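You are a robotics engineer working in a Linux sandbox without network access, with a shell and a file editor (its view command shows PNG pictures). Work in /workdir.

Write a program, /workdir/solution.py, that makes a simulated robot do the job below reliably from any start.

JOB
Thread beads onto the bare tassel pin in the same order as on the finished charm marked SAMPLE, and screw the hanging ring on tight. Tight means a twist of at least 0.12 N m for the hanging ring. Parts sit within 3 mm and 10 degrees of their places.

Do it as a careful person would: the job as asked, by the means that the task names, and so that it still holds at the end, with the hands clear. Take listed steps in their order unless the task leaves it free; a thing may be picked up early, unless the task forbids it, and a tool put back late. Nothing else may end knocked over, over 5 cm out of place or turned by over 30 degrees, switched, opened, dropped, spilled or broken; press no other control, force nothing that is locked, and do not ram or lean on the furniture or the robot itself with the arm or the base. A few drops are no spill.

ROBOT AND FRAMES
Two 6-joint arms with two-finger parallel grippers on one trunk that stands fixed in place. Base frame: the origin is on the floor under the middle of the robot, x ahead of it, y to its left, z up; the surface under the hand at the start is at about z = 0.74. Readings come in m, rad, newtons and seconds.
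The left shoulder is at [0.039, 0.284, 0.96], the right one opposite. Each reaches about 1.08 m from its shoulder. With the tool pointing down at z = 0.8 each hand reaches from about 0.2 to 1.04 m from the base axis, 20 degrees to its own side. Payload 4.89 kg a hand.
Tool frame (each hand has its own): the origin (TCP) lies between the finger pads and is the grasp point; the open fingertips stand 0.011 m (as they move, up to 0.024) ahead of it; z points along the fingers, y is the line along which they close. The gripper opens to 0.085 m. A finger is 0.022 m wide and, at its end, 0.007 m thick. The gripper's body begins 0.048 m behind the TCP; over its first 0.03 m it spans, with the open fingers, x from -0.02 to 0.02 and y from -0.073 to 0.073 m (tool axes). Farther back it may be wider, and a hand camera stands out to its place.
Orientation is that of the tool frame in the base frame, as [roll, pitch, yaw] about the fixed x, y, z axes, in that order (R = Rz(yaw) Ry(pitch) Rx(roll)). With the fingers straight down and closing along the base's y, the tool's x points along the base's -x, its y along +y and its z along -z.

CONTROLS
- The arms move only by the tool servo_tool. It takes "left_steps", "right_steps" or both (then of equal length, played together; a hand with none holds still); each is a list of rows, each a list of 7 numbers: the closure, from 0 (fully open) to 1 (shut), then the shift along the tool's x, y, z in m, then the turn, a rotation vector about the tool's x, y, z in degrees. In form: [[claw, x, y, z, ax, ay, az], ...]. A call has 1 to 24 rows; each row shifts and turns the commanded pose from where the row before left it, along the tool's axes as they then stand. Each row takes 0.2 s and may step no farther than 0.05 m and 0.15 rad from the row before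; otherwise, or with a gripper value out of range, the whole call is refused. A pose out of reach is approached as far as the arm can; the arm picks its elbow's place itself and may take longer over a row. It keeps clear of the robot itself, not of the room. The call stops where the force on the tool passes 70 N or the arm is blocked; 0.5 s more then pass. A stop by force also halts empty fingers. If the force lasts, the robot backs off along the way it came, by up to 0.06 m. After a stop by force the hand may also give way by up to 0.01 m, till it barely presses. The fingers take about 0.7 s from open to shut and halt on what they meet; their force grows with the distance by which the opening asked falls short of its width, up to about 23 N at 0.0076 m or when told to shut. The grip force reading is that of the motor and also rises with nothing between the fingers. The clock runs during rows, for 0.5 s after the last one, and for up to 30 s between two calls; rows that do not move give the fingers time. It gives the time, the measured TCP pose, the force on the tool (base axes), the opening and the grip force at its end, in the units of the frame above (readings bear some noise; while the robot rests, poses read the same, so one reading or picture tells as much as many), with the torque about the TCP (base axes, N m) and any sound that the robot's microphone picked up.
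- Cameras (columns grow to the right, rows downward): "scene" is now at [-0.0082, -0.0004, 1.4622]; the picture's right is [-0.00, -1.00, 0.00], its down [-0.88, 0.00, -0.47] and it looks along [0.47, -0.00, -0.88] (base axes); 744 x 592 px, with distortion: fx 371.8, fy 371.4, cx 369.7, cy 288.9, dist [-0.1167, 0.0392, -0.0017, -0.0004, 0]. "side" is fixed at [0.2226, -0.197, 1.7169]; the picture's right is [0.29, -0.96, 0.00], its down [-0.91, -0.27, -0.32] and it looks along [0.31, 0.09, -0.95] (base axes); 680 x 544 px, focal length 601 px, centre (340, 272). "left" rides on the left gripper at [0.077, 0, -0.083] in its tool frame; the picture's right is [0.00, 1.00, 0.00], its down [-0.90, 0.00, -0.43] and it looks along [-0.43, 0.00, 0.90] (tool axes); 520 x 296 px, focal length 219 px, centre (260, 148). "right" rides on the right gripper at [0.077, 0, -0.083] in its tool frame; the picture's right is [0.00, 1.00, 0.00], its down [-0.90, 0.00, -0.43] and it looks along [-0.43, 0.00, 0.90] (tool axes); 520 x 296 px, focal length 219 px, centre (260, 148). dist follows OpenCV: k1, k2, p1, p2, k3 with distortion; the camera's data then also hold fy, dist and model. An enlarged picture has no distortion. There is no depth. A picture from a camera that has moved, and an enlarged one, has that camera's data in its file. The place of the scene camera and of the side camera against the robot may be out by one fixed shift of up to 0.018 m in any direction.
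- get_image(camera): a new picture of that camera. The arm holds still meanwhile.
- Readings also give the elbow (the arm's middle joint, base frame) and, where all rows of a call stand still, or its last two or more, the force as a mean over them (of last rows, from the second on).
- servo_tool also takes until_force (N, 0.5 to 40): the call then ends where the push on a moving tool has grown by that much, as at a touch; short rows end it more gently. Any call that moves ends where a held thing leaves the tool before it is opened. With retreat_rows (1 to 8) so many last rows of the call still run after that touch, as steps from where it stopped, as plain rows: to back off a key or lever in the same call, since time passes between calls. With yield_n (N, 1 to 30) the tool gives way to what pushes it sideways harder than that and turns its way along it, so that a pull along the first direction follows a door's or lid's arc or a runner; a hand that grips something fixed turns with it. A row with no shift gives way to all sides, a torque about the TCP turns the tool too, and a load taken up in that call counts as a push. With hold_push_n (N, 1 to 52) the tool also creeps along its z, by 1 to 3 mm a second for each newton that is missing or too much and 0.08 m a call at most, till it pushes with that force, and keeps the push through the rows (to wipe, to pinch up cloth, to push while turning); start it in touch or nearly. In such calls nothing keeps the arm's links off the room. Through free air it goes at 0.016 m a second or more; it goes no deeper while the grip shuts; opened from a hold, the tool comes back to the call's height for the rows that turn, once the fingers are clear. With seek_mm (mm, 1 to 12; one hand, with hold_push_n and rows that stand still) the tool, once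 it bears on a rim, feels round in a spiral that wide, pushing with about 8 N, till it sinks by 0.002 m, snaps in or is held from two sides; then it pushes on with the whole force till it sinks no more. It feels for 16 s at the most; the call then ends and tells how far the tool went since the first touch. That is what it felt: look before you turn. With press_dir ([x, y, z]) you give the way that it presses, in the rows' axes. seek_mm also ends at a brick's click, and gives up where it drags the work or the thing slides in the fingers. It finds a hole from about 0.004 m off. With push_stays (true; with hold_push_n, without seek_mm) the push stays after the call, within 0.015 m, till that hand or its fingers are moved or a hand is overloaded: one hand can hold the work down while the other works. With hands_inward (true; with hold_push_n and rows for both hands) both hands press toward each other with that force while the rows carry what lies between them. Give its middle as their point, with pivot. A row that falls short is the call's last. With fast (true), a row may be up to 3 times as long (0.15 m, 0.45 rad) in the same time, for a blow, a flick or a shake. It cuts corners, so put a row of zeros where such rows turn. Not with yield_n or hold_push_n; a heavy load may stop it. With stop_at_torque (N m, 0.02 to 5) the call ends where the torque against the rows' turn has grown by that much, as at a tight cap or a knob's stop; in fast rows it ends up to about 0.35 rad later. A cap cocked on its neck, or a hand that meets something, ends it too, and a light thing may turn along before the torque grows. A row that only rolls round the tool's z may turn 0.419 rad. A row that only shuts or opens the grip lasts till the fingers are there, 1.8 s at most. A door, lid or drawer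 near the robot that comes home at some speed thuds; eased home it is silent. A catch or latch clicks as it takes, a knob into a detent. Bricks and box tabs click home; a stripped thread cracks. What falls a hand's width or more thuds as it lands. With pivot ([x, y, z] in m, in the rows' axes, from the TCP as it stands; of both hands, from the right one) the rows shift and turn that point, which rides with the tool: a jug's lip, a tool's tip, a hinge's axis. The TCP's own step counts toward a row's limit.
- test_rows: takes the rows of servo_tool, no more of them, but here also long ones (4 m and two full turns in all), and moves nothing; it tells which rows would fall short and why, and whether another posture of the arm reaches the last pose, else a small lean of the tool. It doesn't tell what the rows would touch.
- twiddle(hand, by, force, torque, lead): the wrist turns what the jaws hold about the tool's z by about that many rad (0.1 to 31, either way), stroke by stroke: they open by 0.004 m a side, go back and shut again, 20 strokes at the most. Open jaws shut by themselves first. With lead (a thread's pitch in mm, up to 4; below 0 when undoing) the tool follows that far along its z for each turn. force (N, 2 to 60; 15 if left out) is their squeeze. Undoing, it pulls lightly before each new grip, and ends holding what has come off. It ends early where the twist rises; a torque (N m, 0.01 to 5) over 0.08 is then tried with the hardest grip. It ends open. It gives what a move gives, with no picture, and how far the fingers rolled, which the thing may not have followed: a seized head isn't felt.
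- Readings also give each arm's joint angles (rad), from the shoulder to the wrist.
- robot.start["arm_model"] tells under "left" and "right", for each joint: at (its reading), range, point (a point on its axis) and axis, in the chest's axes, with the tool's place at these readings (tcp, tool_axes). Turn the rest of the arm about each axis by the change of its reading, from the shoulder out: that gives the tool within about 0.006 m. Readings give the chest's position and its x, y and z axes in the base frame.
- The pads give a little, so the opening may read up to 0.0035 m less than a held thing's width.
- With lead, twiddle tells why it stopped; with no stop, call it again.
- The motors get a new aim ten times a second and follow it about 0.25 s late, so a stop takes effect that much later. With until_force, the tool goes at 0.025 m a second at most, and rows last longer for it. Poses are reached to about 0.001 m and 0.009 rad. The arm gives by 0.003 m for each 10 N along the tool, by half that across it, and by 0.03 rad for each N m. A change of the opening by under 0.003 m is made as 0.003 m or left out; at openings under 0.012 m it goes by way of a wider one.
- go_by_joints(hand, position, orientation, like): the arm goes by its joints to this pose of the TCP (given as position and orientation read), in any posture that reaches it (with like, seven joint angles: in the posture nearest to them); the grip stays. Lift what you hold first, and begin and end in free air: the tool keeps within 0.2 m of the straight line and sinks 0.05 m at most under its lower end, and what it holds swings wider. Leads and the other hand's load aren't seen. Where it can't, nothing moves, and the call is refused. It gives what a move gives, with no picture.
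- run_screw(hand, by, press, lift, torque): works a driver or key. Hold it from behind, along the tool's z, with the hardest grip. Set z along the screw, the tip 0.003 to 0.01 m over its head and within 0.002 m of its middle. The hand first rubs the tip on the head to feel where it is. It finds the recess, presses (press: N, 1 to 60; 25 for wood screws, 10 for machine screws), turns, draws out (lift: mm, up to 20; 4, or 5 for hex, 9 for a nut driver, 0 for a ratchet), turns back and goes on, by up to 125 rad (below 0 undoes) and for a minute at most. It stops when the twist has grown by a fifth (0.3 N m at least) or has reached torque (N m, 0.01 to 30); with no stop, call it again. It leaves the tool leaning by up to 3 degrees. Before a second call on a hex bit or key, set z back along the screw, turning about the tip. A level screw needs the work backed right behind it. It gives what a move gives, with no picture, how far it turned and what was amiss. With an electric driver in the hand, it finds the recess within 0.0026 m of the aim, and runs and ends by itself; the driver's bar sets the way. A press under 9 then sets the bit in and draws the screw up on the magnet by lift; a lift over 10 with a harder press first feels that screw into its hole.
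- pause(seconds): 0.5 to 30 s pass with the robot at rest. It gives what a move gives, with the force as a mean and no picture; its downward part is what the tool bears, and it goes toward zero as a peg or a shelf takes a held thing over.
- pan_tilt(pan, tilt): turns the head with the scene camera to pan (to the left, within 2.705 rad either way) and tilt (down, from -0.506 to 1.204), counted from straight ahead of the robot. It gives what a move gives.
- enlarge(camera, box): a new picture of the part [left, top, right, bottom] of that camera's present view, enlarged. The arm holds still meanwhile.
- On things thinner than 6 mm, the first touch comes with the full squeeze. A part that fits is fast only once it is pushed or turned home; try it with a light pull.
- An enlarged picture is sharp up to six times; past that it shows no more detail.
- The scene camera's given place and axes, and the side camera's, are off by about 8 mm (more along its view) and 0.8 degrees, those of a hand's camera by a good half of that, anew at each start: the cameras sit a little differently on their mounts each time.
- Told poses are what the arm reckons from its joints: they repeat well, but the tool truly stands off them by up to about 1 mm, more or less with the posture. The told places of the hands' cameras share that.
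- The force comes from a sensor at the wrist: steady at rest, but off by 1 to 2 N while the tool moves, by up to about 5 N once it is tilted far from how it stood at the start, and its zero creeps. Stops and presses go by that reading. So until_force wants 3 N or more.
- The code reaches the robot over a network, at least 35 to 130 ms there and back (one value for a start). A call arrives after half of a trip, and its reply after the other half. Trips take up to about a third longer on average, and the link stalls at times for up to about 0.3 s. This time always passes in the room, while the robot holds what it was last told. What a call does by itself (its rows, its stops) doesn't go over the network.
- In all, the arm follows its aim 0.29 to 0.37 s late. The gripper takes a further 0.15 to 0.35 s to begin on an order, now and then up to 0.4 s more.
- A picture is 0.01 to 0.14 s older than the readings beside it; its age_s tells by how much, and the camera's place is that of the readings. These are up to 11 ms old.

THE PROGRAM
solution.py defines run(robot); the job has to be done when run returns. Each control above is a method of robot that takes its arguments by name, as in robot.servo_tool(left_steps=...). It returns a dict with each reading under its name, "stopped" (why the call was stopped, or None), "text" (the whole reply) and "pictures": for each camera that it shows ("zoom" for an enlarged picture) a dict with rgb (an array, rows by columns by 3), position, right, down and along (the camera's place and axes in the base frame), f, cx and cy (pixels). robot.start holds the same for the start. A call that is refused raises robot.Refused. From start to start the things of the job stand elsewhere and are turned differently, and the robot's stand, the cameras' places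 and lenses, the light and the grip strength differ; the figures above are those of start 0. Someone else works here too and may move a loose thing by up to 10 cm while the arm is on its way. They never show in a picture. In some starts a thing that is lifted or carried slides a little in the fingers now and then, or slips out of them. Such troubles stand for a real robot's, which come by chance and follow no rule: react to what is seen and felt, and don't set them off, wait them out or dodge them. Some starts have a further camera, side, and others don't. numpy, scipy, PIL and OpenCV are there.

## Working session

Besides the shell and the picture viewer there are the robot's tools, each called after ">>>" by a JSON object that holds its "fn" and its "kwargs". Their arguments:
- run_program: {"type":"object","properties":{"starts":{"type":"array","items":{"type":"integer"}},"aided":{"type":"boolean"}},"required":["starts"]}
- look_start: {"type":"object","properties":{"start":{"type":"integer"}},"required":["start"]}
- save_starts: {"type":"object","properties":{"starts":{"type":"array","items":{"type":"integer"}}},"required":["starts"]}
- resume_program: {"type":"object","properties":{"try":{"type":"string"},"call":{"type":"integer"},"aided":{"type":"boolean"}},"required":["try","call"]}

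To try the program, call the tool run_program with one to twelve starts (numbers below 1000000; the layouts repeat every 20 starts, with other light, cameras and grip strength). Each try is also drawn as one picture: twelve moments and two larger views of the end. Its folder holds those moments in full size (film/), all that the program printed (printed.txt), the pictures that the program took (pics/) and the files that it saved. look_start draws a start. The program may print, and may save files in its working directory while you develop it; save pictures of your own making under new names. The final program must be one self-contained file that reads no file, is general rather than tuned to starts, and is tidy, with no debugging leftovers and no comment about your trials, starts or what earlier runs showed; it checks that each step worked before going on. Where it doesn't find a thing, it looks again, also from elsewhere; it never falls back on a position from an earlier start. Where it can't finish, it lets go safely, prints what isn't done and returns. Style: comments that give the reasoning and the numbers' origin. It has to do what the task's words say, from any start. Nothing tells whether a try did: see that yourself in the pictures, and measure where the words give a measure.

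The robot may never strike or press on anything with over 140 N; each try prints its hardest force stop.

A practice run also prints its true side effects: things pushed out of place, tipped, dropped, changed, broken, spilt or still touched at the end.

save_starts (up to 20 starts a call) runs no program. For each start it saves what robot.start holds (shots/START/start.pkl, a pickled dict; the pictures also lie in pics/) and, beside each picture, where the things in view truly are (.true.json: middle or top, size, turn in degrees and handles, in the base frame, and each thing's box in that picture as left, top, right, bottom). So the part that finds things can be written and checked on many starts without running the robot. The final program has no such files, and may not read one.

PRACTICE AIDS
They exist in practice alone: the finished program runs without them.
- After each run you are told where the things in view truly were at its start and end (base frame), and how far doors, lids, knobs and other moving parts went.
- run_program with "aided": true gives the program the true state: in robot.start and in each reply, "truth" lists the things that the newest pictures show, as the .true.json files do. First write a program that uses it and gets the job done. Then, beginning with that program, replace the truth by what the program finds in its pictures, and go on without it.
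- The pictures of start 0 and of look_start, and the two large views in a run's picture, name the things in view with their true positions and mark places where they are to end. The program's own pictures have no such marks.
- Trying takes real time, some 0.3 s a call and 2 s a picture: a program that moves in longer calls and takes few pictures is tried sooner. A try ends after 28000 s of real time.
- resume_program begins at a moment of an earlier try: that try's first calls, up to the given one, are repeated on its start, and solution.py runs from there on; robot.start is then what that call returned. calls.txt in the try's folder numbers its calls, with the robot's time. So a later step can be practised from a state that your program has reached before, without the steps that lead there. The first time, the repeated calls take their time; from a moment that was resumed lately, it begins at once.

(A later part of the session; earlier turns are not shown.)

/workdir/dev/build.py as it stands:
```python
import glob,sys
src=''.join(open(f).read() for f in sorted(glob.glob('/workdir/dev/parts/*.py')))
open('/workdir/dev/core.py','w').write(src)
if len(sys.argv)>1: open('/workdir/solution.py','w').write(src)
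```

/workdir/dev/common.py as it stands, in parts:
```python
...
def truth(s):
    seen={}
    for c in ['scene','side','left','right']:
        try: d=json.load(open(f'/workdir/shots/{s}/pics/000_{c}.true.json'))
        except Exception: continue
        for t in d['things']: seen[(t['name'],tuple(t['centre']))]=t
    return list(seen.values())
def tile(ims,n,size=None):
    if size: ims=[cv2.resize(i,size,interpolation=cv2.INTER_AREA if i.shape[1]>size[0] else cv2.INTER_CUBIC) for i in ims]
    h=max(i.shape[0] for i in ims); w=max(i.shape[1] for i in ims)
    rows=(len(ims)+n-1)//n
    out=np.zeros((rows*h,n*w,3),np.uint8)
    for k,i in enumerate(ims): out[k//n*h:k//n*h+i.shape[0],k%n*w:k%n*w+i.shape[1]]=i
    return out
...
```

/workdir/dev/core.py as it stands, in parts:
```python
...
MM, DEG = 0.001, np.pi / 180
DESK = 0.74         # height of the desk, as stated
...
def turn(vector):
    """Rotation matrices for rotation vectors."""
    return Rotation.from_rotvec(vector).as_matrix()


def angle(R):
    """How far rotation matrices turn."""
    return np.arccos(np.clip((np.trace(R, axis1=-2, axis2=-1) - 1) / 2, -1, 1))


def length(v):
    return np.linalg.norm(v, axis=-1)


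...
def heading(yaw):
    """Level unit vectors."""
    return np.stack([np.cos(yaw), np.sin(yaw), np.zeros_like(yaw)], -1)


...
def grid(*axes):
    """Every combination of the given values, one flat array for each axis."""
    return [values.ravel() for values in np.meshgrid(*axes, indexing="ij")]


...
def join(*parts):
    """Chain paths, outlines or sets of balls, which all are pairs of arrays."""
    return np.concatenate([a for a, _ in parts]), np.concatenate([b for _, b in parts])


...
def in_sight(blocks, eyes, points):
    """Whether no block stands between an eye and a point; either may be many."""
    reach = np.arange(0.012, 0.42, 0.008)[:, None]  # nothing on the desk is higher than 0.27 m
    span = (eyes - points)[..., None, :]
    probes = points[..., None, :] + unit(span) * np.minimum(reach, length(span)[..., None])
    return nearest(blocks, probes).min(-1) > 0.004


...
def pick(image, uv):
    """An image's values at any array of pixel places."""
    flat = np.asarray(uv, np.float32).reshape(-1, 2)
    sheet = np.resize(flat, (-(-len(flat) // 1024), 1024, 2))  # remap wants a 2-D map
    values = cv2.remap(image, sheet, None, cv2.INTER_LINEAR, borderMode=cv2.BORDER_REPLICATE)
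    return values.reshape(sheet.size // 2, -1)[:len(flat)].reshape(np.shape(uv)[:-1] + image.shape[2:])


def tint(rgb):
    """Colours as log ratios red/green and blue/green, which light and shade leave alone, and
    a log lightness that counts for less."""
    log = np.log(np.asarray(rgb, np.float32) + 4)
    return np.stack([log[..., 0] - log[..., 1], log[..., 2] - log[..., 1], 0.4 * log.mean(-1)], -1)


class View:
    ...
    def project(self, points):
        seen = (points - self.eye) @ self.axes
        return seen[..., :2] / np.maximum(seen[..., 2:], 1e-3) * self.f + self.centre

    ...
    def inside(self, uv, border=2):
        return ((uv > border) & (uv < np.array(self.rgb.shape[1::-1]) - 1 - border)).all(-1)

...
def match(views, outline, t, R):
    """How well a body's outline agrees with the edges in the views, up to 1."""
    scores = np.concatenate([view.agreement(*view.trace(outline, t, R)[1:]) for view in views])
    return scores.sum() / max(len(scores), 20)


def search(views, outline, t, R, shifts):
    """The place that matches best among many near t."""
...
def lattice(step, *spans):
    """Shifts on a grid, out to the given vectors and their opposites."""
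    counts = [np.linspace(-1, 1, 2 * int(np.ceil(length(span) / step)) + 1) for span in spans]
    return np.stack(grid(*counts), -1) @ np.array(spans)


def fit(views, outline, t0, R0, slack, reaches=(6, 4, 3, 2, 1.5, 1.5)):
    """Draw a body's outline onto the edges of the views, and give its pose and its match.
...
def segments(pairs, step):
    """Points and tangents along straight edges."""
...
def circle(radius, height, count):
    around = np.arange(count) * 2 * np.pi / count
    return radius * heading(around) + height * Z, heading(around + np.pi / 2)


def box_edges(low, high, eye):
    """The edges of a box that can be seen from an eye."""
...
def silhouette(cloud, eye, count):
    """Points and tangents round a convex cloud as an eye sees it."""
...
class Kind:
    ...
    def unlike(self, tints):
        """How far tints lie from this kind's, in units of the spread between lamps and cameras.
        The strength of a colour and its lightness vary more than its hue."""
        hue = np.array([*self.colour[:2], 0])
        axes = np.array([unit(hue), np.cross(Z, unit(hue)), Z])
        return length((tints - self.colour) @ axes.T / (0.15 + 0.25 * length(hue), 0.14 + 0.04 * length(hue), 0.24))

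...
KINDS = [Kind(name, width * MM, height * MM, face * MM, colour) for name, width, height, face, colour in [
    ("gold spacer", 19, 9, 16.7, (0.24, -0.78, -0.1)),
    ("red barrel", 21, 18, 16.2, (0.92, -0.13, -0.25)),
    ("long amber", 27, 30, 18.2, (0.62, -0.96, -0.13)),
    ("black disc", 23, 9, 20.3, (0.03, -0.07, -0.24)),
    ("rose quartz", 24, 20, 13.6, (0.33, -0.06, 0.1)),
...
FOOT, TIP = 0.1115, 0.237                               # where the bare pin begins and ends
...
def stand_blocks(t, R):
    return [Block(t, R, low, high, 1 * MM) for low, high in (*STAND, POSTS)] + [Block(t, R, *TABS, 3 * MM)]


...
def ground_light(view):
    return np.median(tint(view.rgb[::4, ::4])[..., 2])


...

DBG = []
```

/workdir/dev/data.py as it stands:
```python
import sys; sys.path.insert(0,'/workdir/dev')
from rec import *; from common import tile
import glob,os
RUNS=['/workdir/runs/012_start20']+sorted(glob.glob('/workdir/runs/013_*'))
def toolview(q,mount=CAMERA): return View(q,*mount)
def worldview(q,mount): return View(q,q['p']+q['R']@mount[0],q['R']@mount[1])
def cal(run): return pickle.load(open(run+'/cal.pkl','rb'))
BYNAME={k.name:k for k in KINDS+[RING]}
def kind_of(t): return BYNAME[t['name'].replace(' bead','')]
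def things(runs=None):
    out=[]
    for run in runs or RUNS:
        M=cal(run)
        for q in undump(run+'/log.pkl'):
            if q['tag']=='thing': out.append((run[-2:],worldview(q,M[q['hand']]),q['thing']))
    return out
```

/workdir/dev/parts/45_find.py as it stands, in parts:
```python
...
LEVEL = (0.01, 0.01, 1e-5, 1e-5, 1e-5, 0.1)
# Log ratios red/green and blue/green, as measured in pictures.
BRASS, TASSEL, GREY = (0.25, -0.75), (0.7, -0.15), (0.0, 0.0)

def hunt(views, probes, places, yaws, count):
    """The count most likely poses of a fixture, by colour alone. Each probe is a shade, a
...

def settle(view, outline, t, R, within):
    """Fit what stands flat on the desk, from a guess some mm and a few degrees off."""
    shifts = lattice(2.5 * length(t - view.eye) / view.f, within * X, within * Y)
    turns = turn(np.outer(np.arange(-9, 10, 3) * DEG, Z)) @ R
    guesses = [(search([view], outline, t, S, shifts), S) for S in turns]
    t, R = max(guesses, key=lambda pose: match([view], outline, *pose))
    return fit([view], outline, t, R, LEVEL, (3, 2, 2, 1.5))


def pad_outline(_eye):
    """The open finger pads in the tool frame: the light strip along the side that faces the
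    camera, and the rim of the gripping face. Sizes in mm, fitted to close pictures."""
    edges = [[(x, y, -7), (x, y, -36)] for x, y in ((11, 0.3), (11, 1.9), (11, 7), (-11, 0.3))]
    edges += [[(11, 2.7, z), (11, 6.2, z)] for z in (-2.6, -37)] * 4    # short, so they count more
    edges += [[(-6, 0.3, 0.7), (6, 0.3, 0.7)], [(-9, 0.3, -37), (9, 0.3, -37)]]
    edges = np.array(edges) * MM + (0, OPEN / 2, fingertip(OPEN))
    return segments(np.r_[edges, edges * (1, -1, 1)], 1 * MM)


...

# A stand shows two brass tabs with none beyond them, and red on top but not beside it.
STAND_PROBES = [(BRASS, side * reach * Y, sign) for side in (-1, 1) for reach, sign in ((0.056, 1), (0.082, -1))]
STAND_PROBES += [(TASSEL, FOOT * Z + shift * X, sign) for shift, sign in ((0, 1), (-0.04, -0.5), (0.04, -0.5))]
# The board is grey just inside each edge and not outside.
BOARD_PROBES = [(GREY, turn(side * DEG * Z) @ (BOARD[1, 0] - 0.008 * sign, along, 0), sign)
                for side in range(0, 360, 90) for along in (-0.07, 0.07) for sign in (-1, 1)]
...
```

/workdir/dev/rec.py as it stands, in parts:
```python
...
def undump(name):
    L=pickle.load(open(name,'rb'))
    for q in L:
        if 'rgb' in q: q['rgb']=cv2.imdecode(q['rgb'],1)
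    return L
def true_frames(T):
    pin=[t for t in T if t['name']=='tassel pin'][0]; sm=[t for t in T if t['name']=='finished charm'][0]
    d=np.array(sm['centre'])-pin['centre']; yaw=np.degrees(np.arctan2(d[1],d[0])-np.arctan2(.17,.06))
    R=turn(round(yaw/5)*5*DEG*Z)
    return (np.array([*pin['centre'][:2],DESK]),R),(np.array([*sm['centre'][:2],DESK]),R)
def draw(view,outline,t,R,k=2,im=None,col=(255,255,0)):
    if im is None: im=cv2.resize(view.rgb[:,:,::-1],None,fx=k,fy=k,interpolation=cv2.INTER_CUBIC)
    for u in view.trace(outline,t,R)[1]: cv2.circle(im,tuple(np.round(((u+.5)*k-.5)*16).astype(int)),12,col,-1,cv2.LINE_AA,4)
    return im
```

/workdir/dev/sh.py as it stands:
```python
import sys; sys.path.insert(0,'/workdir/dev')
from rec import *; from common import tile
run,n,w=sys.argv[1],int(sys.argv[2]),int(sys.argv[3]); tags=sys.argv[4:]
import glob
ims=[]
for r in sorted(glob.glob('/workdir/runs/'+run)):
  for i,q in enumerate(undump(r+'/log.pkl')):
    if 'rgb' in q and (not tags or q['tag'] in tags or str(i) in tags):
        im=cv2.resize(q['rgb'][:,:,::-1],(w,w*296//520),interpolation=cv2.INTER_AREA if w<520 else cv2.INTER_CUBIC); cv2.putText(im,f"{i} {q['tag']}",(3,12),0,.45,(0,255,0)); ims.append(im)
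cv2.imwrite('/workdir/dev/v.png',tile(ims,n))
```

```bash
cd /workdir/dev; python - <<'E'
from data import *
from common import truth
for s in range(20):
    T=truth(s); pin,smp=true_frames(T); b=[t for t in T if t['name']=='bead board']
    print(s,pin[0][:2].round(2),b and (((np.array(b[0]['centre'])-pin[0])@pin[1]).round(3),b[0]['yaw']),[(t['name'][:4],t['foot_top_z'][0]) for t in T if t['name'].endswith(('bead','ring')) and t['foot_top_z'][0]>.742])
E
python sh.py 013_start21 2 520 far2
```

```text
0 [ 0.44 -0.11] (array([-0.04 , -0.195,  0.003]), -90.0) [('purp', 0.746), ('blue', 0.746)]
1 [ 0.69 -0.06] (array([-0.04 , -0.195,  0.003]), -90.0) [('blue', 0.746), ('purp', 0.746)]
2 [ 0.64 -0.06] [] [('rose', 0.746), ('purp', 0.746), ('blue', 0.746)]
3 [0.81 0.3 ] [] [('blac', 0.746)]
4 [ 0.69 -0.06] (array([-0.09 , -0.196,  0.003]), -88.0) [('gold', 0.746), ('blue', 0.746), ('purp', 0.746)]
5 [ 0.59 -0.06] [] [('blac', 0.746), ('rose', 0.746), ('hang', 0.746), ('purp', 0.746), ('blue', 0.746)]
6 [ 0.49 -0.06] (array([-0.04 , -0.195,  0.003]), -90.0) [('purp', 0.746), ('blue', 0.746)]
7 [ 0.69 -0.06] (array([-0.075, -0.194,  0.003]), -92.0) [('rose', 0.746), ('whit', 0.746), ('purp', 0.746), ('blue', 0.746)]
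8 [ 0.49 -0.06] (array([-0.045, -0.179,  0.003]), -91.0) [('blac', 0.746), ('purp', 0.746), ('blue', 0.746)]
9 [ 0.59 -0.06] (array([-0.04 , -0.195,  0.003]), -90.0) [('purp', 0.746), ('blue', 0.746)]
10 [ 0.59 -0.06] (array([-0.029, -0.203,  0.003]), -90.0) [('blue', 0.746), ('purp', 0.746)]
11 [ 0.54 -0.06] (array([-0.04 , -0.195,  0.003]), -90.0) [('red ', 0.746), ('hang', 0.746), ('purp', 0.746), ('blue', 0.746)]
12 [0.81 0.3 ] [] []
13 [ 0.49 -0.06] (array([-0.07 , -0.195,  0.003]), -88.0) [('red ', 0.746), ('purp', 0.746), ('blue', 0.746)]
14 [ 0.69 -0.11] (array([-0.021, -0.188,  0.003]), -85.0) [('blac', 0.746), ('rose', 0.746), ('purp', 0.746), ('blue', 0.746)]
15 [ 0.59 -0.06] (array([-0.04 , -0.195,  0.003]), -90.0) [('purp', 0.746), ('blue', 0.746)]
16 [ 0.54 -0.06] (array([-0.04 , -0.195,  0.003]), -90.0) [('purp', 0.746), ('blue', 0.746)]
17 [ 0.64 -0.11] (array([-0.04 , -0.195,  0.003]), -90.0) [('purp', 0.746), ('blue', 0.746)]
18 [ 0.49 -0.11] (array([-0.04 , -0.195,  0.003]), -90.0) [('purp', 0.746), ('blue', 0.746)]
19 [ 0.69 -0.06] (array([-0.049, -0.199,  0.003]), -92.0) [('whit', 0.746), ('purp', 0.746), ('blue', 0.746)]
```

View /workdir/dev/v.png

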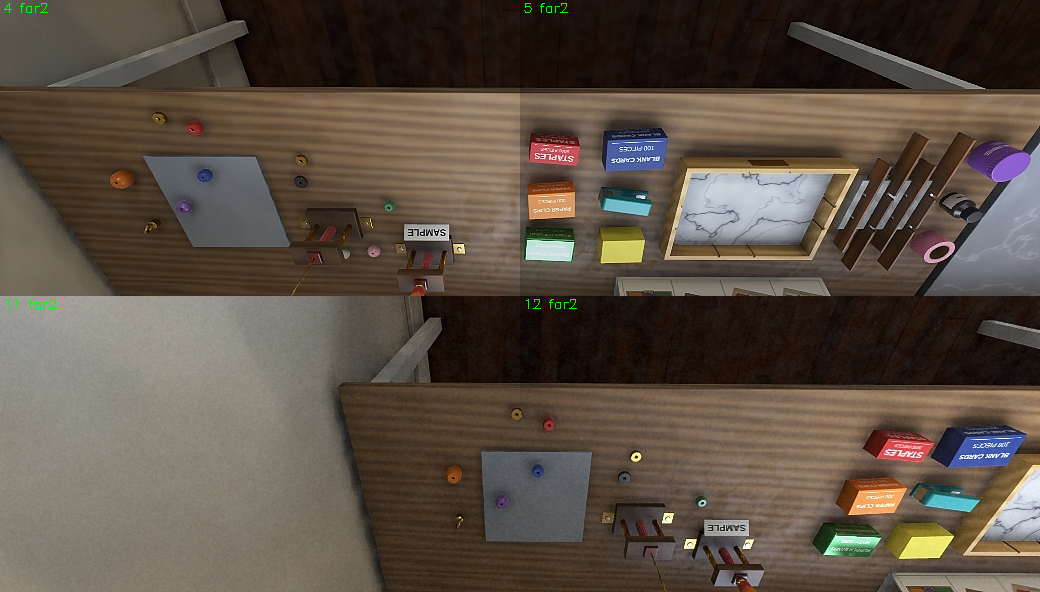

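```bash
cd /workdir/dev; cat > t_stand2.py <<'E'
from data import *
import time
def hunt2(views, probes, places, yaws, count, tol=0.25):
    turns = turn(yaws[:, None] * Z)
    score = np.zeros((len(yaws), len(places)))
    for view in views:
        colour = tint(cv2.blur(view.rgb, (3, 3)))[..., :2]
        likeness = {shade: cv2.blur(np.exp(-np.square(length(colour - np.float32(shade)) / tol)), (5, 5))
                    for shade, _, _ in probes}
        shown = view.inside(view.project(places), -40)
        for shade, point, sign in probes if shown.any() else ():
            uv = view.project(places[shown] + (turns @ point)[:, None])
            score[:, shown] += sign * pick(likeness[shade], uv) * view.inside(uv)
    poses = []
    for _ in range(count):
        yaw, place = np.unravel_index(score.argmax(), score.shape)
        poses.append((places[place], turns[yaw],score.max()))
        score[:, length(places - places[place]) < 0.03] = -np.inf
    return poses
cols=[]
for run in RUNS:
    M=cal(run); L=undump(run+'/log.pkl'); T=L[0]['truth']; pin,smp=true_frames(T)
    V=[worldview(q,M[q['hand']]) for q in L if q['tag']=='far2']
    row=[]
    for st in (pin,smp):
      for v in V:
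        for nm,P in (('tabL',[0,.06,.001]),('tabR',[0,-.06,.001]),('tassel',[0,0,.05]),('top',[0,.028,.105]),('base',[-.022,0,.012]),('wood',[-0.0,.09,0]),('head',[0,0,.11])):
            X_=st[0]+st[1]@P; uv=v.project(X_)
            if v.inside(uv,4) and (nm not in('tabL','tabR','wood') or in_sight(stand_blocks(*pin)[:4]+stand_blocks(*smp)[:4],v.eye,X_)): cols.append((nm,tint(pick(cv2.blur(v.rgb,(3,3)),uv))-ground_light(v)*Z))
for nm in ('tabL','tabR','tassel','top','base','wood','head'):
    a=np.array([c for n,c in cols if n==nm]); print(nm,len(a),np.percentile(a,[10,50,90],axis=0).T.round(2).tolist())
E
python t_stand2.py; python sh.py 013_start2[234] 4 390 far2
```

```text
tabL 42 [[0.02, 0.14, 0.23], [-0.61, -0.36, -0.15], [0.02, 0.21, 0.4]]
tabR 40 [[0.08, 0.13, 0.25], [-0.55, -0.29, -0.17], [-0.05, 0.11, 0.24]]
tassel 42 [[0.37, 0.76, 0.96], [-0.34, -0.13, -0.04], [-0.33, -0.13, -0.07]]
top 40 [[0.12, 0.23, 0.32], [-0.38, -0.2, -0.06], [-0.1, -0.02, 0.18]]
base 42 [[0.06, 0.24, 0.32], [-0.34, -0.22, -0.06], [-0.24, -0.17, 0.05]]
wood 44 [[0.18, 0.25, 0.29], [-0.4, -0.32, -0.2], [-0.07, 0.01, 0.17]]
head 40 [[0.32, 0.5, 0.67], [-0.64, -0.31, -0.06], [-0.19, -0.06, 0.01]]
```

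View /workdir/dev/v.png

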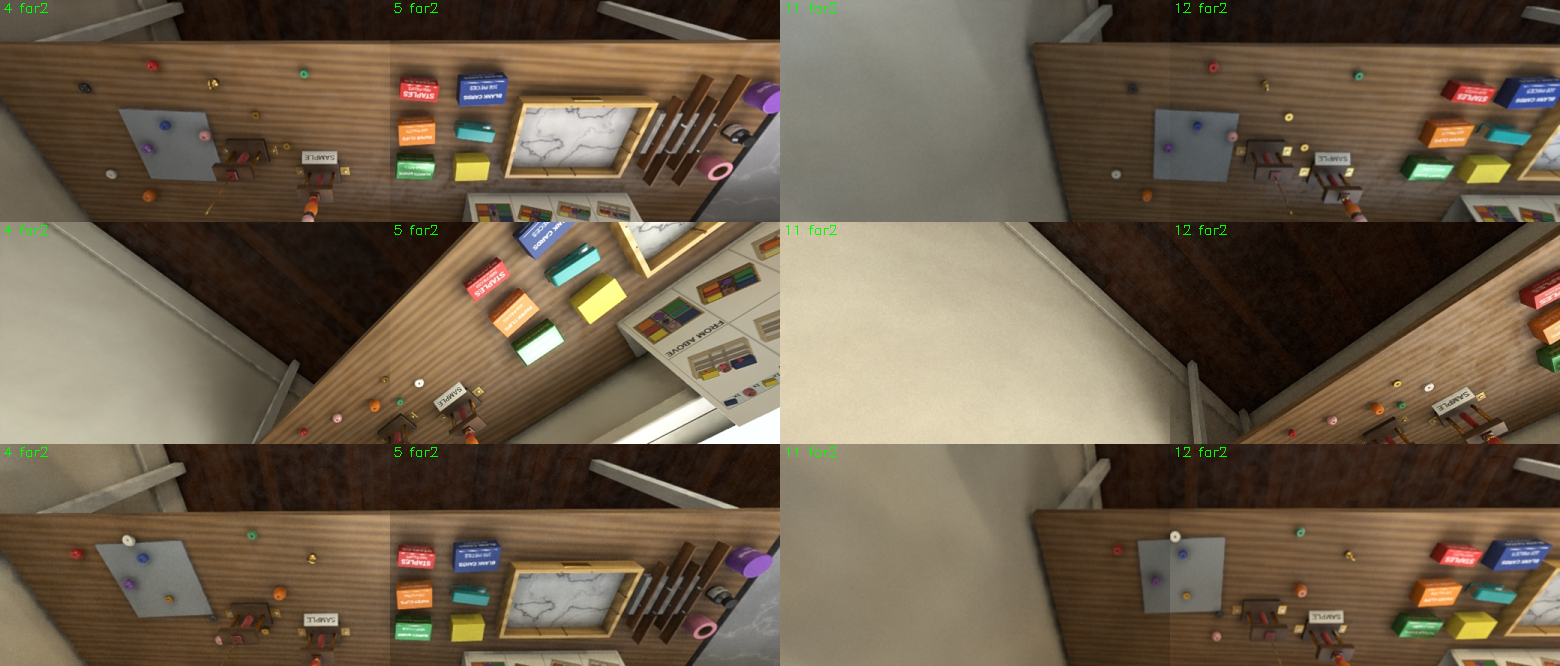

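```bash
cd /workdir; python - <<'E'
s=open('dev/parts/45_find.py').read()
s=s.replace("BRASS, TASSEL, GREY = (0.25, -0.75), (0.7, -0.15), (0.0, 0.0)","TASSEL, GREY = (0.8, -0.15), (0.0, 0.0)")
a=s.index("# A stand shows two brass"); b=s.index("# The board is grey")
s=s[:a]+'''# A stand shows the red tassel along its middle, and no red round that.
STAND_PROBES = [(TASSEL, height * Z + shift, -0.25 if shift.any() else 1)
                for height in (0.03, 0.045, 0.06, 0.075, FOOT) for shift in 0.022 * np.array([0 * X, X, -X, Y, -Y])]
'''+s[b:]
a=s.index("def settle"); b=s.index("def pad_outline")
s=s[:a]+'''def settle(view, outline, t, R, within, yaw=9):
    """Fit what stands flat on the desk, from a guess so many m and degrees off."""
    shifts = lattice(2.5 * length(t - view.eye) / view.f, within * X, within * Y)
    turns = turn(np.outer(np.arange(-yaw, yaw + 1, 3) * DEG, Z)) @ R
    guesses = [(search([view], outline, t, S, shifts), S) for S in turns]
    t, R = max(guesses, key=lambda pose: match([view], outline, *pose))
    return fit([view], outline, t, R, LEVEL, (3, 2, 2, 1.5))


'''+s[b:]
open('dev/parts/45_find.py','w').write(s)
E
python dev/build.py; cd dev; cat > t_stand.py <<'E'
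from data import *
import time
from common import truth
ims=[]
for run in RUNS:
    M=cal(run); L=undump(run+'/log.pkl'); T=L[0]['truth']; pin,smp=true_frames(T)
    V=[worldview(q,M[q['hand']]) for q in L if q['tag']=='far2']
    x,y=grid(np.arange(0.25,1.15,.004),np.arange(-.7,.7,.004)); places=np.c_[x,y,np.full_like(x,DESK)]
    H=hunt(V,STAND_PROBES,places,np.zeros(1),8)
    out=[]
    for st in (pin,smp):
        d=[length(h[0]-st[0]) for h in H]; i=int(np.argmin(d))
        out.append((i,round(d[i]*1000)))
        for q in L:
            if q['tag']=='farstand' and q['which']==(st is smp):
                t0=time.time(); v=worldview(q,M[q['hand']]); t,R,s=settle(v,stand_outline,*H[i],0.02,90); e=np.degrees(angle(R.T@st[1])); e=min(e,180-e); dt=time.time()-t0
                out.append((q['hand'][0],round(float(s),2),round(length(t-st[0])*1000),round(e)))
                ims.append(cv2.resize(draw(v,stand_outline,t,R,2),(312,178),interpolation=cv2.INTER_AREA))
    b=[t for t in truth(int(run[-2:])%20) if t['name']=='bead board']
    B=hunt(V,BOARD_PROBES,places[length(places-pin[0])<.45],np.arange(0,90,6)*DEG,1)
    print(run[-2:],round(dt,1),out,[(round(length((h[0]-b[0]['centre'])[:2])*1000),round((np.degrees(np.arctan2(h[1][1,0],h[1][0,0]))-b[0]['yaw']+45)%90-45)) if b else ((h[0]-pin[0])@pin[1]).round(3) for h in B])
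cv2.imwrite('v.png',tile(ims[:24],4))
E
python t_stand.py
```

```text
20 0.7 [(3, 4), ('l', 0.58, 4, 0), ('r', 0.72, 3, 0), (2, 4), ('l', 0.52, 4, 0), ('r', 0.62, 3, 0)] [(5, 0)]
21 0.6 [(0, 2), ('l', 0.66, 3, 0), ('r', 0.66, 1, 0), (1, 6), ('l', 0.56, 3, 0), ('r', 0.54, 1, 0)] [(5, 0)]
22 0.6 [(0, 6), ('l', 0.69, 2, 0), ('r', 0.66, 2, 0), (1, 2), ('l', 0.53, 2, 0), ('r', 0.55, 2, 0)] [array([-0.008, -0.176,  0.   ])]
23 0.5 [(2, 7), ('l', 0.68, 2, 0), ('r', 0.61, 5, 0), (0, 9), ('l', 0.55, 1, 0), ('r', 0.49, 6, 0)] [array([0.121, 0.186, 0.   ])]
24 0.6 [(0, 11), ('l', 0.56, 6, 0), ('r', 0.6, 1, 0), (1, 12), ('l', 0.37, 6, 0), ('r', 0.47, 2, 0)] [(4, -2)]
27 0.7 [(0, 4), ('l', 0.65, 1, 0), ('r', 0.65, 3, 0), (1, 3), ('l', 0.42, 1, 0), ('r', 0.46, 3, 0)] [(2, 2)]
28 0.8 [(0, 2), ('l', 0.72, 3, 0), ('r', 0.73, 1, 0), (2, 6), ('l', 0.57, 2, 0), ('r', 0.56, 1, 0)] [(6, 1)]
30 0.7 [(0, 7), ('l', 0.67, 2, 0), ('r', 0.65, 1, 0), (1, 6), ('l', 0.46, 2, 0), ('r', 0.56, 1, 0)] [(1, 0)]
32 0.6 [(1, 6), ('l', 0.71, 1, 0), ('r', 0.62, 4, 0), (0, 8), ('l', 0.55, 2, 0), ('r', 0.51, 6, 0)] [array([-0.185, -0.131,  0.   ])]
34 0.7 [(0, 8), ('l', 0.64, 6, 0), ('r', 0.64, 6, 0), (1, 7), ('l', 0.4, 6, 0), ('r', 0.47, 7, 0)] [(6, 1)]
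38 0.7 [(1, 6), ('l', 0.7, 2, 0), ('r', 0.69, 2, 0), (0, 4), ('l', 0.47, 2, 0), ('r', 0.52, 2, 0)] [(4, 0)]
```

```bash
cd /workdir/dev; python - <<'E'
from data import *
ims=[]
for run in RUNS:
    M=cal(run); L=undump(run+'/log.pkl'); T=L[0]['truth']; pin,smp=true_frames(T)
    for q in L:
        if q['tag']=='sample':
            v=worldview(q,M[q['hand']])
            a,b=v.project(smp[0]+FOOT*Z),v.project(smp[0]+.27*Z); c=(a+b)/2; ang=np.degrees(np.arctan2(*(b-a)[::-1]))+90
            Mx=cv2.getRotationMatrix2D(tuple(c),ang,2); Mx[:,2]+=np.array([70,290])-c
            ims.append(cv2.warpAffine(v.rgb[:,:,::-1],Mx,(140,580),flags=cv2.INTER_CUBIC))
cv2.imwrite('v.png',tile(ims,11))
E
```

```text
(no output)
```

View /workdir/dev/v.png

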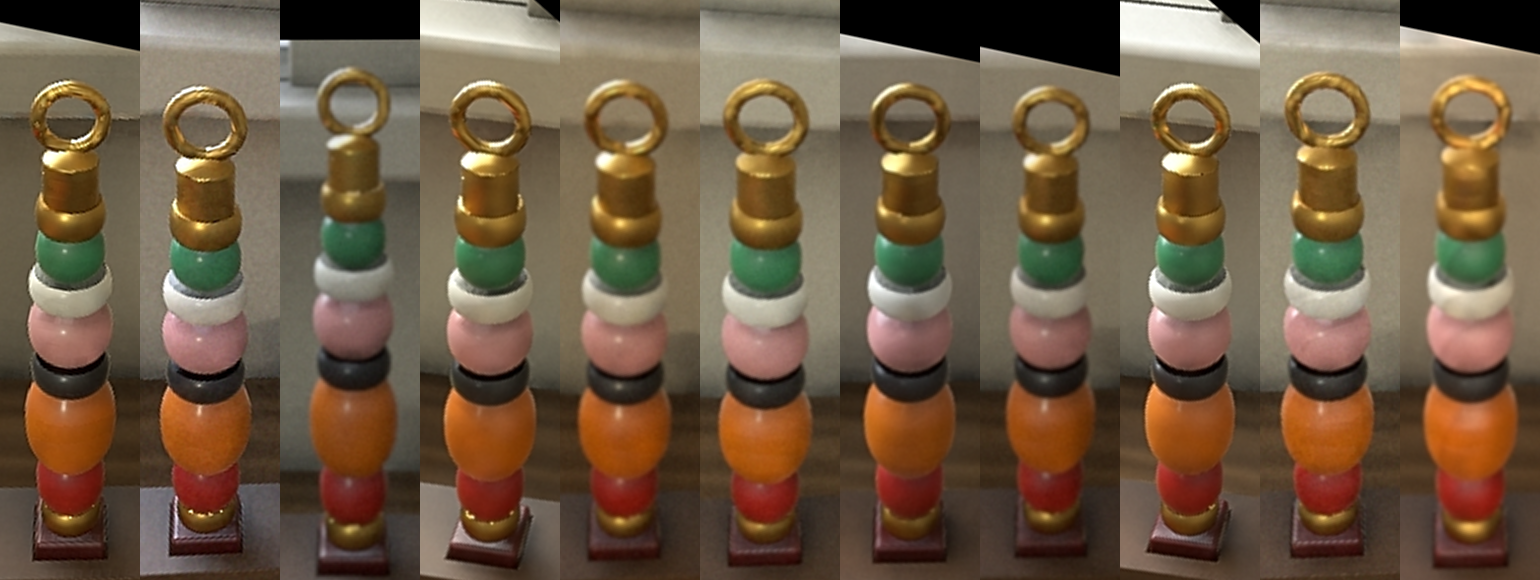

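```bash
cd /workdir/runs; ls 009_start0 008_start0; for r in 007 008 009; do echo == $r; tail -n 45 ${r}_start0/printed.txt | cut -c1-210; done
```

```text
008_start0:
calls.txt
film
film.png
printed.txt
solution.py

009_start0:
calls.txt
film
film.png
pics
printed.txt
solution.py
== 007
turn t 195.4 p [0.4382, -0.1097, 0.9999] F [0.0, 0.5, 4.9] T [-0.11, 0.07, 0.02] gap 0.0149 ff 22.7
([0.438, -0.11, 0.99], -169.0, 0, [0.973, 1.008], -92.0)
turn t 198.6 p [0.4381, -0.1102, 0.9997] F [0.0, 0.0, 3.2] T [-0.02, 0.06, 0.02] gap 0.0149 ff 22.3
([0.438, -0.11, 0.99], 101.0, 0, [0.973, 1.007], -92.0)
turn t 206.8 p [0.4379, -0.1097, 0.9985] F [-0.1, 0.2, 4.7] T [-0.08, 0.11, 0.03] gap 0.0149 ff 22.3
([0.438, -0.11, 0.99], 10.0, 0, [0.972, 1.007], -92.0)
turn t 209.8 p [0.438, -0.1096, 0.9982] F [-0.2, -0.2, 3.3] T [0.03, 0.0, 0.02] gap 0.0149 ff 23.1
([0.438, -0.11, 0.989], -79.0, 0, [0.972, 1.007], -92.0)
turn t 218.1 p [0.4383, -0.1094, 0.997] F [0.3, 0.4, 2.2] T [-0.11, 0.08, 0.02] gap 0.0149 ff 22.5
([0.438, -0.109, 0.989], -170.0, 0, [0.972, 1.007], -92.0)
turn t 221.2 p [0.4383, -0.1098, 0.9968] F [-0.2, -0.3, 3.1] T [-0.02, 0.02, 0.02] gap 0.0149 ff 22.8
([0.438, -0.11, 0.989], 100.0, 0, [0.972, 1.006], -92.0)
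turn t 229.6 p [0.4383, -0.1097, 0.9949] F [-0.2, -0.1, 4.5] T [-0.07, 0.09, 0.02] gap 0.0149 ff 22.2
([0.438, -0.11, 0.989], 10.0, 0, [0.971, 1.006], -92.0)
turn t 232.7 p [0.4383, -0.1096, 0.9946] F [0.1, 0.6, 5.3] T [-0.14, 0.12, 0.02] gap 0.0149 ff 23.2
([0.438, -0.11, 0.988], -80.0, 0, [0.971, 1.006], -92.0)
turn t 241.5 p [0.4381, -0.1095, 0.9928] F [0.3, 0.8, 2.3] T [-0.16, 0.07, 0.02] gap 0.0149 ff 22.8
([0.438, -0.11, 0.988], -169.0, 0, [0.971, 1.006], -92.0)
turn t 244.6 p [0.4382, -0.1097, 0.9927] F [0.1, -0.2, 3.0] T [-0.03, 0.06, 0.02] gap 0.0149 ff 23.0
([0.438, -0.11, 0.988], 101.0, 0, [0.971, 1.005], -92.0)
turn t 252.8 p [0.4383, -0.1097, 0.9916] F [0.0, 0.3, 5.2] T [-0.09, 0.07, 0.02] gap 0.0149 ff 22.7
([0.438, -0.11, 0.988], 11.0, 0, [0.97, 1.005], -92.0)
turn t 255.9 p [0.4382, -0.11, 0.9913] F [0.3, 0.4, 1.7] T [-0.07, 0.06, 0.03] gap 0.0149 ff 23.1
([0.438, -0.11, 0.987], -79.0, 0, [0.97, 1.005], -92.0)
nudge t 257.6 p [0.4381, -0.1099, 0.9913] F [0.3, 0.5, 2.3] T [-0.09, 0.07, 0.01] gap 0.0149 ff 21.8
([0.438, -0.11, 0.987], -82.0, 0, [0.97, 1.005], -92.0) [3.138, 0.0, 1.695]
nudge t 259.3 p [0.4381, -0.1099, 0.9913] F [0.5, -0.4, 2.6] T [0.03, 0.09, 0.02] gap 0.0149 ff 22.8
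([0.438, -0.11, 0.987], -85.0, 0, [0.97, 1.005], -92.0) [3.138, 0.002, 1.646]
nudge t 261.0 p [0.4381, -0.1099, 0.9912] F [-0.1, 0.3, 2.9] T [-0.07, -0.01, 0.02] gap 0.0149 ff 22.9
([0.438, -0.11, 0.987], -88.0, 0, [0.97, 1.005], -92.0) [3.138, 0.002, 1.592]
nudge t 262.7 p [0.438, -0.1099, 0.9912] F [0.5, 0.4, 2.5] T [-0.06, 0.09, 0.02] gap 0.0149 ff 22.7
([0.438, -0.11, 0.987], -91.0, 0, [0.97, 1.005], -92.0) [3.138, 0.002, 1.543]
nudge t 264.4 p [0.438, -0.1099, 0.9912] F [0.0, 0.4, 2.5] T [-0.07, 0.03, 0.02] gap 0.0149 ff 23.2
([0.438, -0.11, 0.987], -94.0, 0, [0.97, 1.005], -92.0) [3.138, 0.002, 1.485]
nudge t 266.1 p [0.438, -0.1099, 0.9912] F [0.8, -0.1, 2.1] T [0.0, 0.14, 0.02] gap 0.0149 ff 23.2
([0.438, -0.11, 0.987], -97.0, 0, [0.97, 1.005], -92.0) [3.138, 0.002, 1.436]
nudge t 267.8 p [0.438, -0.1099, 0.9912] F [0.6, 0.2, 2.6] T [-0.04, 0.09, 0.02] gap 0.0149 ff 22.5
([0.438, -0.11, 0.987], -100.0, 0, [0.97, 1.005], -92.0) [3.138, 0.002, 1.383]
nudge t 269.5 p [0.438, -0.1099, 0.9912] F [0.3, -0.2, 2.9] T [0.02, 0.06, 0.02] gap 0.0149 ff 22.4
([0.438, -0.11, 0.987], -103.0, 0, [0.97, 1.005], -92.0) [3.138, 0.002, 1.333]
== 008
STOP stopped in row 13 (right hand): the torque grew by the amount asked; the commanded pose is now the measured one
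turn t 278.8 p [0.4378, -0.1099, 0.9898] F [0.5, 0.3, -0.3] T [-0.06, 0.06, -0.08] gap 0.0149 ff 22.3
([0.438, -0.11, 0.987], 179.0, 0, [0.97, 1.005], -88.0)
[-0.04, 0.09, 0.0] ([0.438, -0.11, 0.987], 176.0, 0, [0.97, 1.004], -90.0) 2.948 []
[-0.05, -0.01, 0.06] ([0.438, -0.11, 0.987], 174.0, 0, [0.97, 1.004], -92.0) 2.901 []
[0.02, 0.03, 0.06] ([0.438, -0.11, 0.987], 174.0, 0, [0.97, 1.004], -92.0) 2.845 []
[-0.03, 0.04, 0.04] ([0.438, -0.11, 0.987], 174.0, 0, [0.97, 1.004], -92.0) 2.792 []
[-0.03, 0.04, 0.04] ([0.438, -0.11, 0.987], 174.0, 0, [0.97, 1.004], -92.0) 2.738 []
[-0.01, 0.16, 0.05] ([0.438, -0.11, 0.987], 174.0, 0, [0.97, 1.004], -92.0) 2.691 []
[-0.04, 0.02, 0.09] ([0.438, -0.11, 0.987], 173.0, 0, [0.97, 1.004], -92.0) 2.633 []
[-0.14, 0.06, 0.11] ([0.438, -0.11, 0.987], 171.0, 0, [0.97, 1.004], -92.0) 2.587 []
[0.02, 0.05, 0.12] ([0.438, -0.11, 0.987], 169.0, 0, [0.97, 1.004], -92.0) 2.533 []
[-0.01, 0.08, 0.13] ([0.438, -0.11, 0.987], 167.0, 0, [0.97, 1.004], -93.0) 2.478 []
== 009
0.13 (165.0, -93.0) 138 0.0144 []
0.14 (164.0, -93.0) 134 0.0144 []
0.15 (164.0, -93.0) 130 0.0149 []
0.13 (164.0, -93.0) 126 0.0149 []
0.12 (164.0, -92.0) 122 0.0149 []
0.12 (164.0, -92.0) 118 0.0149 []
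0.16 (160.0, -93.0) 114 0.0149 []
0.17 (158.0, -93.0) 110 0.0149 []
0.24 (157.0, -93.0) 107 0.0149 []
0.32 (157.0, -93.0) 102 0.0156 []
0.28 (157.0, -93.0) 98 0.0161 []
0.26 (157.0, -93.0) 94 0.0163 []
0.24 (157.0, -93.0) 90 0.0168 []
0.22 (157.0, -93.0) 86 0.0173 []
0.21 (158.0, -93.0) 82 0.0175 []
0.17 (158.0, -93.0) 78 0.018 []
0.16 (158.0, -93.0) 74 0.018 []
0.13 (158.0, -93.0) 70 0.018 []
0.11 (158.0, -92.0) 66 0.018 []
0.09 (158.0, -92.0) 62 0.018 []
0.06 (158.0, -92.0) 58 0.018 []
0.04 (158.0, -92.0) 54 0.0175 []
```

```bash
cd /workdir/dev; python - <<'E'
from data import *
ims=[];ims2=[]
for run in RUNS:
    M=cal(run); L=undump(run+'/log.pkl'); T=L[0]['truth']; pin,smp=true_frames(T)
    for q in L:
        if q['tag']=='tip':
            v=worldview(q,M[q['hand']])
            a,b=v.project(pin[0]+(TIP-.02)*Z),v.project(pin[0]+TIP*Z); c=b; ang=np.degrees(np.arctan2(*(b-a)[::-1]))+90
            Mx=cv2.getRotationMatrix2D(tuple(c),ang,2.5); Mx[:,2]+=np.array([35,40])-c
            ims.append(cv2.warpAffine(v.rgb[:,:,::-1],Mx,(70,260),flags=cv2.INTER_CUBIC))
        if q['tag']=='samplestand' and len(ims2)<3:
            v=worldview(q,M[q['hand']]); t,R,s=settle(v,stand_outline,*smp,.006)
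            im=draw(v,stand_outline,t,R,1); ims2.append(draw(v,lambda e:segments(box_edges(*LABEL,e),.004),t,R,1,im,(0,0,255)))
A=tile(ims,22); B=tile(ims2,3)[:,:A.shape[1]]
cv2.imwrite('v.png',np.vstack([A,B]))
E
```

```text
(no output)
```

View /workdir/dev/v.png

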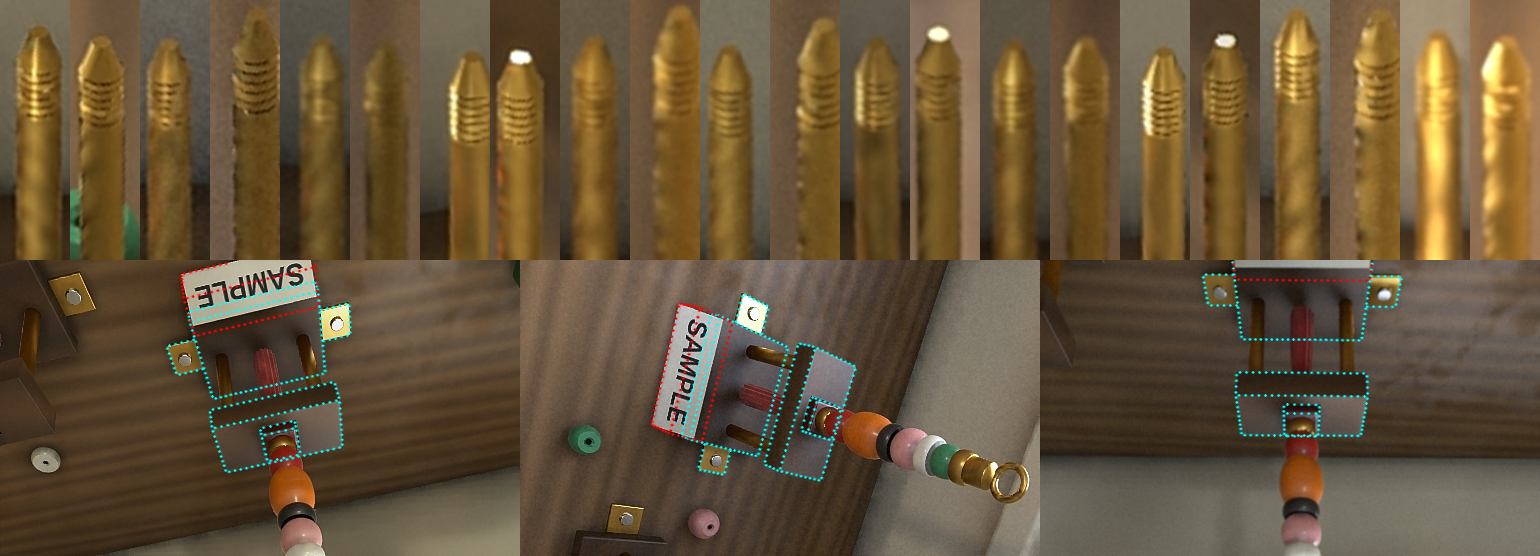

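```bash
cd /workdir; python - <<'E'
s=open('dev/parts/45_find.py').read()
s=s.replace('''

DBG = []
''','''

def pin_outline(bare, eye):
    """The top of the pin, from its tip down so far: a 3 mm rod that ends in a 3 mm cone.
    Only the cone tells how far the pin reaches, so it is drawn twice."""
    rings = [circle(radius * MM, -depth, 16)[0] for radius, depth in ((0.6, 0), (1.5, 3 * MM), (1.5, bare))]
    points, tangents = join(silhouette(np.vstack(rings), eye, 40), silhouette(np.vstack(rings[:2]), eye, 24))
    keep = (points[:, 2] > -bare + 0.1 * MM) & (np.abs(points[:, 2] + 3 * MM) > 0.1 * MM)
    return points[keep], tangents[keep]


def find_tip(view, guess, bare, within):
    """The pin's tip near a guess, and its match. Its height is known, its lean is not."""
    outline = partial(pin_outline, min(bare, 0.02))
    t = search([view], outline, guess, np.eye(3), lattice(length(guess - view.eye) / view.f, within * X, within * Y))
    t, _, score = fit([view], outline, t, np.eye(3), (0.002, 0.002, 1e-5, 0.03, 0.03, 1e-5), (2, 1.5, 1.5))
    return t, score


def flank_outline(kind, eye):
    """The lower part of a bead's silhouette, which the bead above it leaves free."""
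    points, tangents = silhouette(kind.cloud, eye, 64)
    keep = points[:, 2] < 0.3 * kind.height
    return points[keep], tangents[keep]


def read_stack(view, foot):
    """The beads on a pin from the bottom up, in a picture from the side. Each is the kind whose
    flanks and colour fit best on top of those before it. The ring or the bare pin ends it."""
    stack, light = [], ground_light(view)
    facing = np.arctan2(*(view.eye - foot)[1::-1])
    shifts = lattice(0.4 * MM, 2 * MM * heading(facing + np.pi / 2), 2 * MM * Z)
    front = heading(facing + np.arange(-50, 51, 10) * DEG)
    while foot[2] < DESK + TIP - 0.012:    # the last 8 mm are for the ring
        options = []
        for kind in KINDS:
            outline = partial(flank_outline, kind)
            t = search([view], outline, foot + kind.height / 2 * Z, np.eye(3), shifts)
            skin = t + 0.48 * kind.width * front + np.outer((-0.2, 0, 0.2), kind.height * Z)[:, None]
            colour = np.median(tint(pick(view.rgb, view.project(skin))), (0, 1)) - light * Z
            options.append((match([view], outline, t, np.eye(3)) - 0.2 * kind.unlike(colour), kind, t))
            DBG.append((len(stack), kind.name, options[-1][0], kind.unlike(colour), colour))
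        worth, kind, t = max(options, key=lambda option: option[0])
        if worth < 0.25:
            break
        stack.append(kind)
        # The height is reckoned from the beads' sizes, so that errors don't add up.
        foot = np.r_[t[:2], foot[2] + kind.height]
    return stack


DBG = []
''')
open('dev/parts/45_find.py','w').write(s)
E
python dev/build.py; cd dev; cat > t_read.py <<'E'
from data import *
import core
W={}
for run in RUNS:
    M=cal(run); L=undump(run+'/log.pkl'); T=L[0]['truth']; pin,smp=true_frames(T)
    V={}
    for q in L:
        if 'rgb' in q: V.setdefault(q['tag'],[]).append(worldview(q,M[q['hand']]))
    t,R,s=settle(V['samplestand'][0],stand_outline,*smp,.006); t2,R2,s2=settle(V['sample'][0],stand_outline,*smp,.006)
    core.DBG.clear(); st=read_stack(V['sample'][0],t+FOOT*Z)
    top=[sorted([d for d in core.DBG if d[0]==i],key=lambda d:-d[2])[:2] for i in range(len(st))]
    for a,b in top: W.setdefault(a[1],[]).append(np.r_[a[2],a[3],a[4]])
    print(run[-2:],round(s,2),round(s2,2),((t-smp[0])*1000).round(1)[:2],' '.join(f"{a[1][:3]}{a[2]:.2f}/{b[2]:.2f}" for a,b in top))
    out=[]
    for v,w in zip(V['stand'],V['tip']):
        t,R,s=settle(v,stand_outline,*pin,.006); tip,sc=find_tip(w,t+TIP*Z,.1,.005); core.DBG.clear(); st=read_stack(v,t+FOOT*Z)
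        out.append(f"{s:.2f} {((t-pin[0])*1000).round(1)[:2]} tip {sc:.2f} {((tip-pin[0])*1000).round(1)[:2]} bare {len(st)} {max(d[2] for d in core.DBG):.2f}")
    print('     ',' | '.join(out))
for k,a in W.items(): print(k,np.mean(a,0).round(2),np.std(a,0).round(2))
E
python t_read.py
```

```text
20 0.57 0.69 [ 0.3 -0.4] gol0.40/0.12 red0.40/-0.44 lon0.50/0.01 bla0.54/0.41 ros0.69/0.22 whi0.74/0.37 gre0.70/0.34 gol0.70/0.01
      0.61 [ 0.7 -0.5] tip 0.91 [ 0.9 -0.2] bare 0 0.14 | 0.64 [ 0.1 -0.2] tip 0.75 [-0.1 -1.5] bare 0 0.09
21 0.58 0.57 [-0.4  1.3] gol0.48/-0.04 red0.46/-0.46 lon0.64/0.02 bla0.44/0.27 ros0.66/0.26 whi0.54/0.29 gre0.75/0.34 gol0.74/0.07
      0.64 [-0.3  0.7] tip 0.87 [-0.4  0.4] bare 0 0.06 | 0.58 [1. 2.] tip 0.67 [0.7 2.3] bare 0 0.14
22 0.64 0.77 [-0.8 -1. ] gol0.40/0.20 red0.58/-0.28 lon0.74/0.09 bla0.74/0.35 ros0.71/0.26 whi0.63/0.38 gre0.79/0.07 gol0.68/-0.19
      0.58 [-1.  -0.5] tip 0.87 [-0.2 -0.5] bare 0 0.11 | 0.59 [ 0.4 -0.8] tip 0.76 [-0.  -0.7] bare 0 0.12
23 0.61 0.68 [-0.1 -0.9] gol0.56/0.24 red0.30/-0.44 lon0.64/0.07 bla0.44/0.40 ros0.68/0.23 whi0.63/0.37 gre0.56/0.36 gol0.69/0.02
      0.65 [-1.  -2.4] tip 0.94 [-0.9 -1.8] bare 0 0.11 | 0.65 [-0.4 -1.3] tip 0.89 [-0.3 -1.5] bare 1 0.31
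24 0.48 0.47 [-0.6  2.5] gol0.39/0.03 red0.30/-0.35 lon0.41/-0.04 bla0.53/0.35 ros0.59/0.22 whi0.55/0.27 gre0.65/0.25 gol0.67/0.04
      0.56 [-0.9  0.2] tip 0.88 [-0.2  0. ] bare 0 0.04 | 0.56 [0.8 2.2] tip 0.77 [0.8 2.5] bare 0 0.09
27 0.42 0.44 [-0.9  1.6] gol0.34/-0.03 red0.40/-0.33 lon0.51/-0.01 bla0.67/0.33 ros0.75/0.23 whi0.63/0.30 gre0.81/0.28 gol0.75/-0.00
      0.63 [-1.   0.8] tip 0.91 [-1.1  0.4] bare 0 0.14 | 0.58 [1.3 0.9] tip 0.70 [1.  1.3] bare 0 0.13
28 0.48 0.56 [-0.7  0.1] gol0.37/0.08 red0.46/-0.38 lon0.68/0.13 bla0.42/0.27 ros0.71/0.22 whi0.62/0.35 gre0.77/0.33 gol0.75/-0.01
      0.63 [-0.2 -0.1] tip 0.91 [-0.3 -0.1] bare 0 0.18 | 0.62 [-0.7  0. ] tip 0.83 [-0.5  0.9] bare 0 0.21
30 0.47 0.51 [-0.4  0.3] gol0.29/0.02 red0.44/-0.19 lon0.51/-0.04 bla0.61/0.38 ros0.67/0.16 whi0.66/0.26 gre0.77/0.23 gol0.74/0.01
      0.59 [-1.1 -0.2] tip 0.88 [-0.7  0.1] bare 0 0.12 | 0.57 [ 0.3 -0.1] tip 0.76 [-0. -0.] bare 0 0.12
32 0.56 0.63 [-0.1  0.1] gol0.54/0.02 red0.45/-0.34 lon0.67/0.09 bla0.40/0.27 ros0.70/0.23 whi0.63/0.36 gre0.67/0.28 gol0.71/0.02
      0.70 [-1.2 -1.5] tip 0.94 [-0.8 -1.2] bare 0 0.17 | 0.71 [ 0.2 -0.1] tip 0.83 [-0.1  0.1] bare 1 0.29
34 0.48 0.49 [2.2 0.7] gol0.31/-0.05 red0.48/-0.37 lon0.56/0.03 bla0.67/0.36 ros0.66/0.14 whi0.67/0.33 gre0.76/0.31 gol0.75/-0.01
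      0.68 [1.7 0.3] tip 0.86 [ 2.8 -0.2] bare 0 0.20 | 0.59 [2.  1.1] tip 0.62 [0.9 2.1] bare 0 0.15
38 0.44 0.55 [ 0.1 -0.3] gol0.36/-0.00 red0.46/-0.25 lon0.62/0.04 bla0.46/0.43 ros0.69/0.25 whi0.69/0.39 gre0.75/0.31 gol0.73/0.03
      0.58 [ 0.3 -0.9] tip 0.92 [ 0.4 -0.2] bare 0 0.16 | 0.60 [0.4 0.1] tip 0.75 [-0.1 -0.1] bare 0 0.13
gold spacer [ 0.56  1.13  0.42 -0.93 -0.24] [0.17 0.53 0.08 0.06 0.1 ]
red barrel [ 0.43  1.54  1.3  -0.37 -0.31] [0.08 0.32 0.05 0.08 0.03]
long amber [ 0.59  1.3   0.68 -1.38 -0.17] [0.09 0.49 0.03 0.16 0.03]
black disc [ 0.54  1.32  0.18 -0.19 -0.36] [0.11 0.23 0.03 0.05 0.04]
rose quartz [ 0.68  0.34  0.37 -0.09  0.09] [0.04 0.16 0.02 0.04 0.03]
white disc [ 0.64  0.41  0.05 -0.13  0.21] [0.05 0.14 0.02 0.04 0.03]
green jade [ 0.73  0.46 -0.49 -0.41 -0.13] [0.07 0.26 0.06 0.04 0.03]
```

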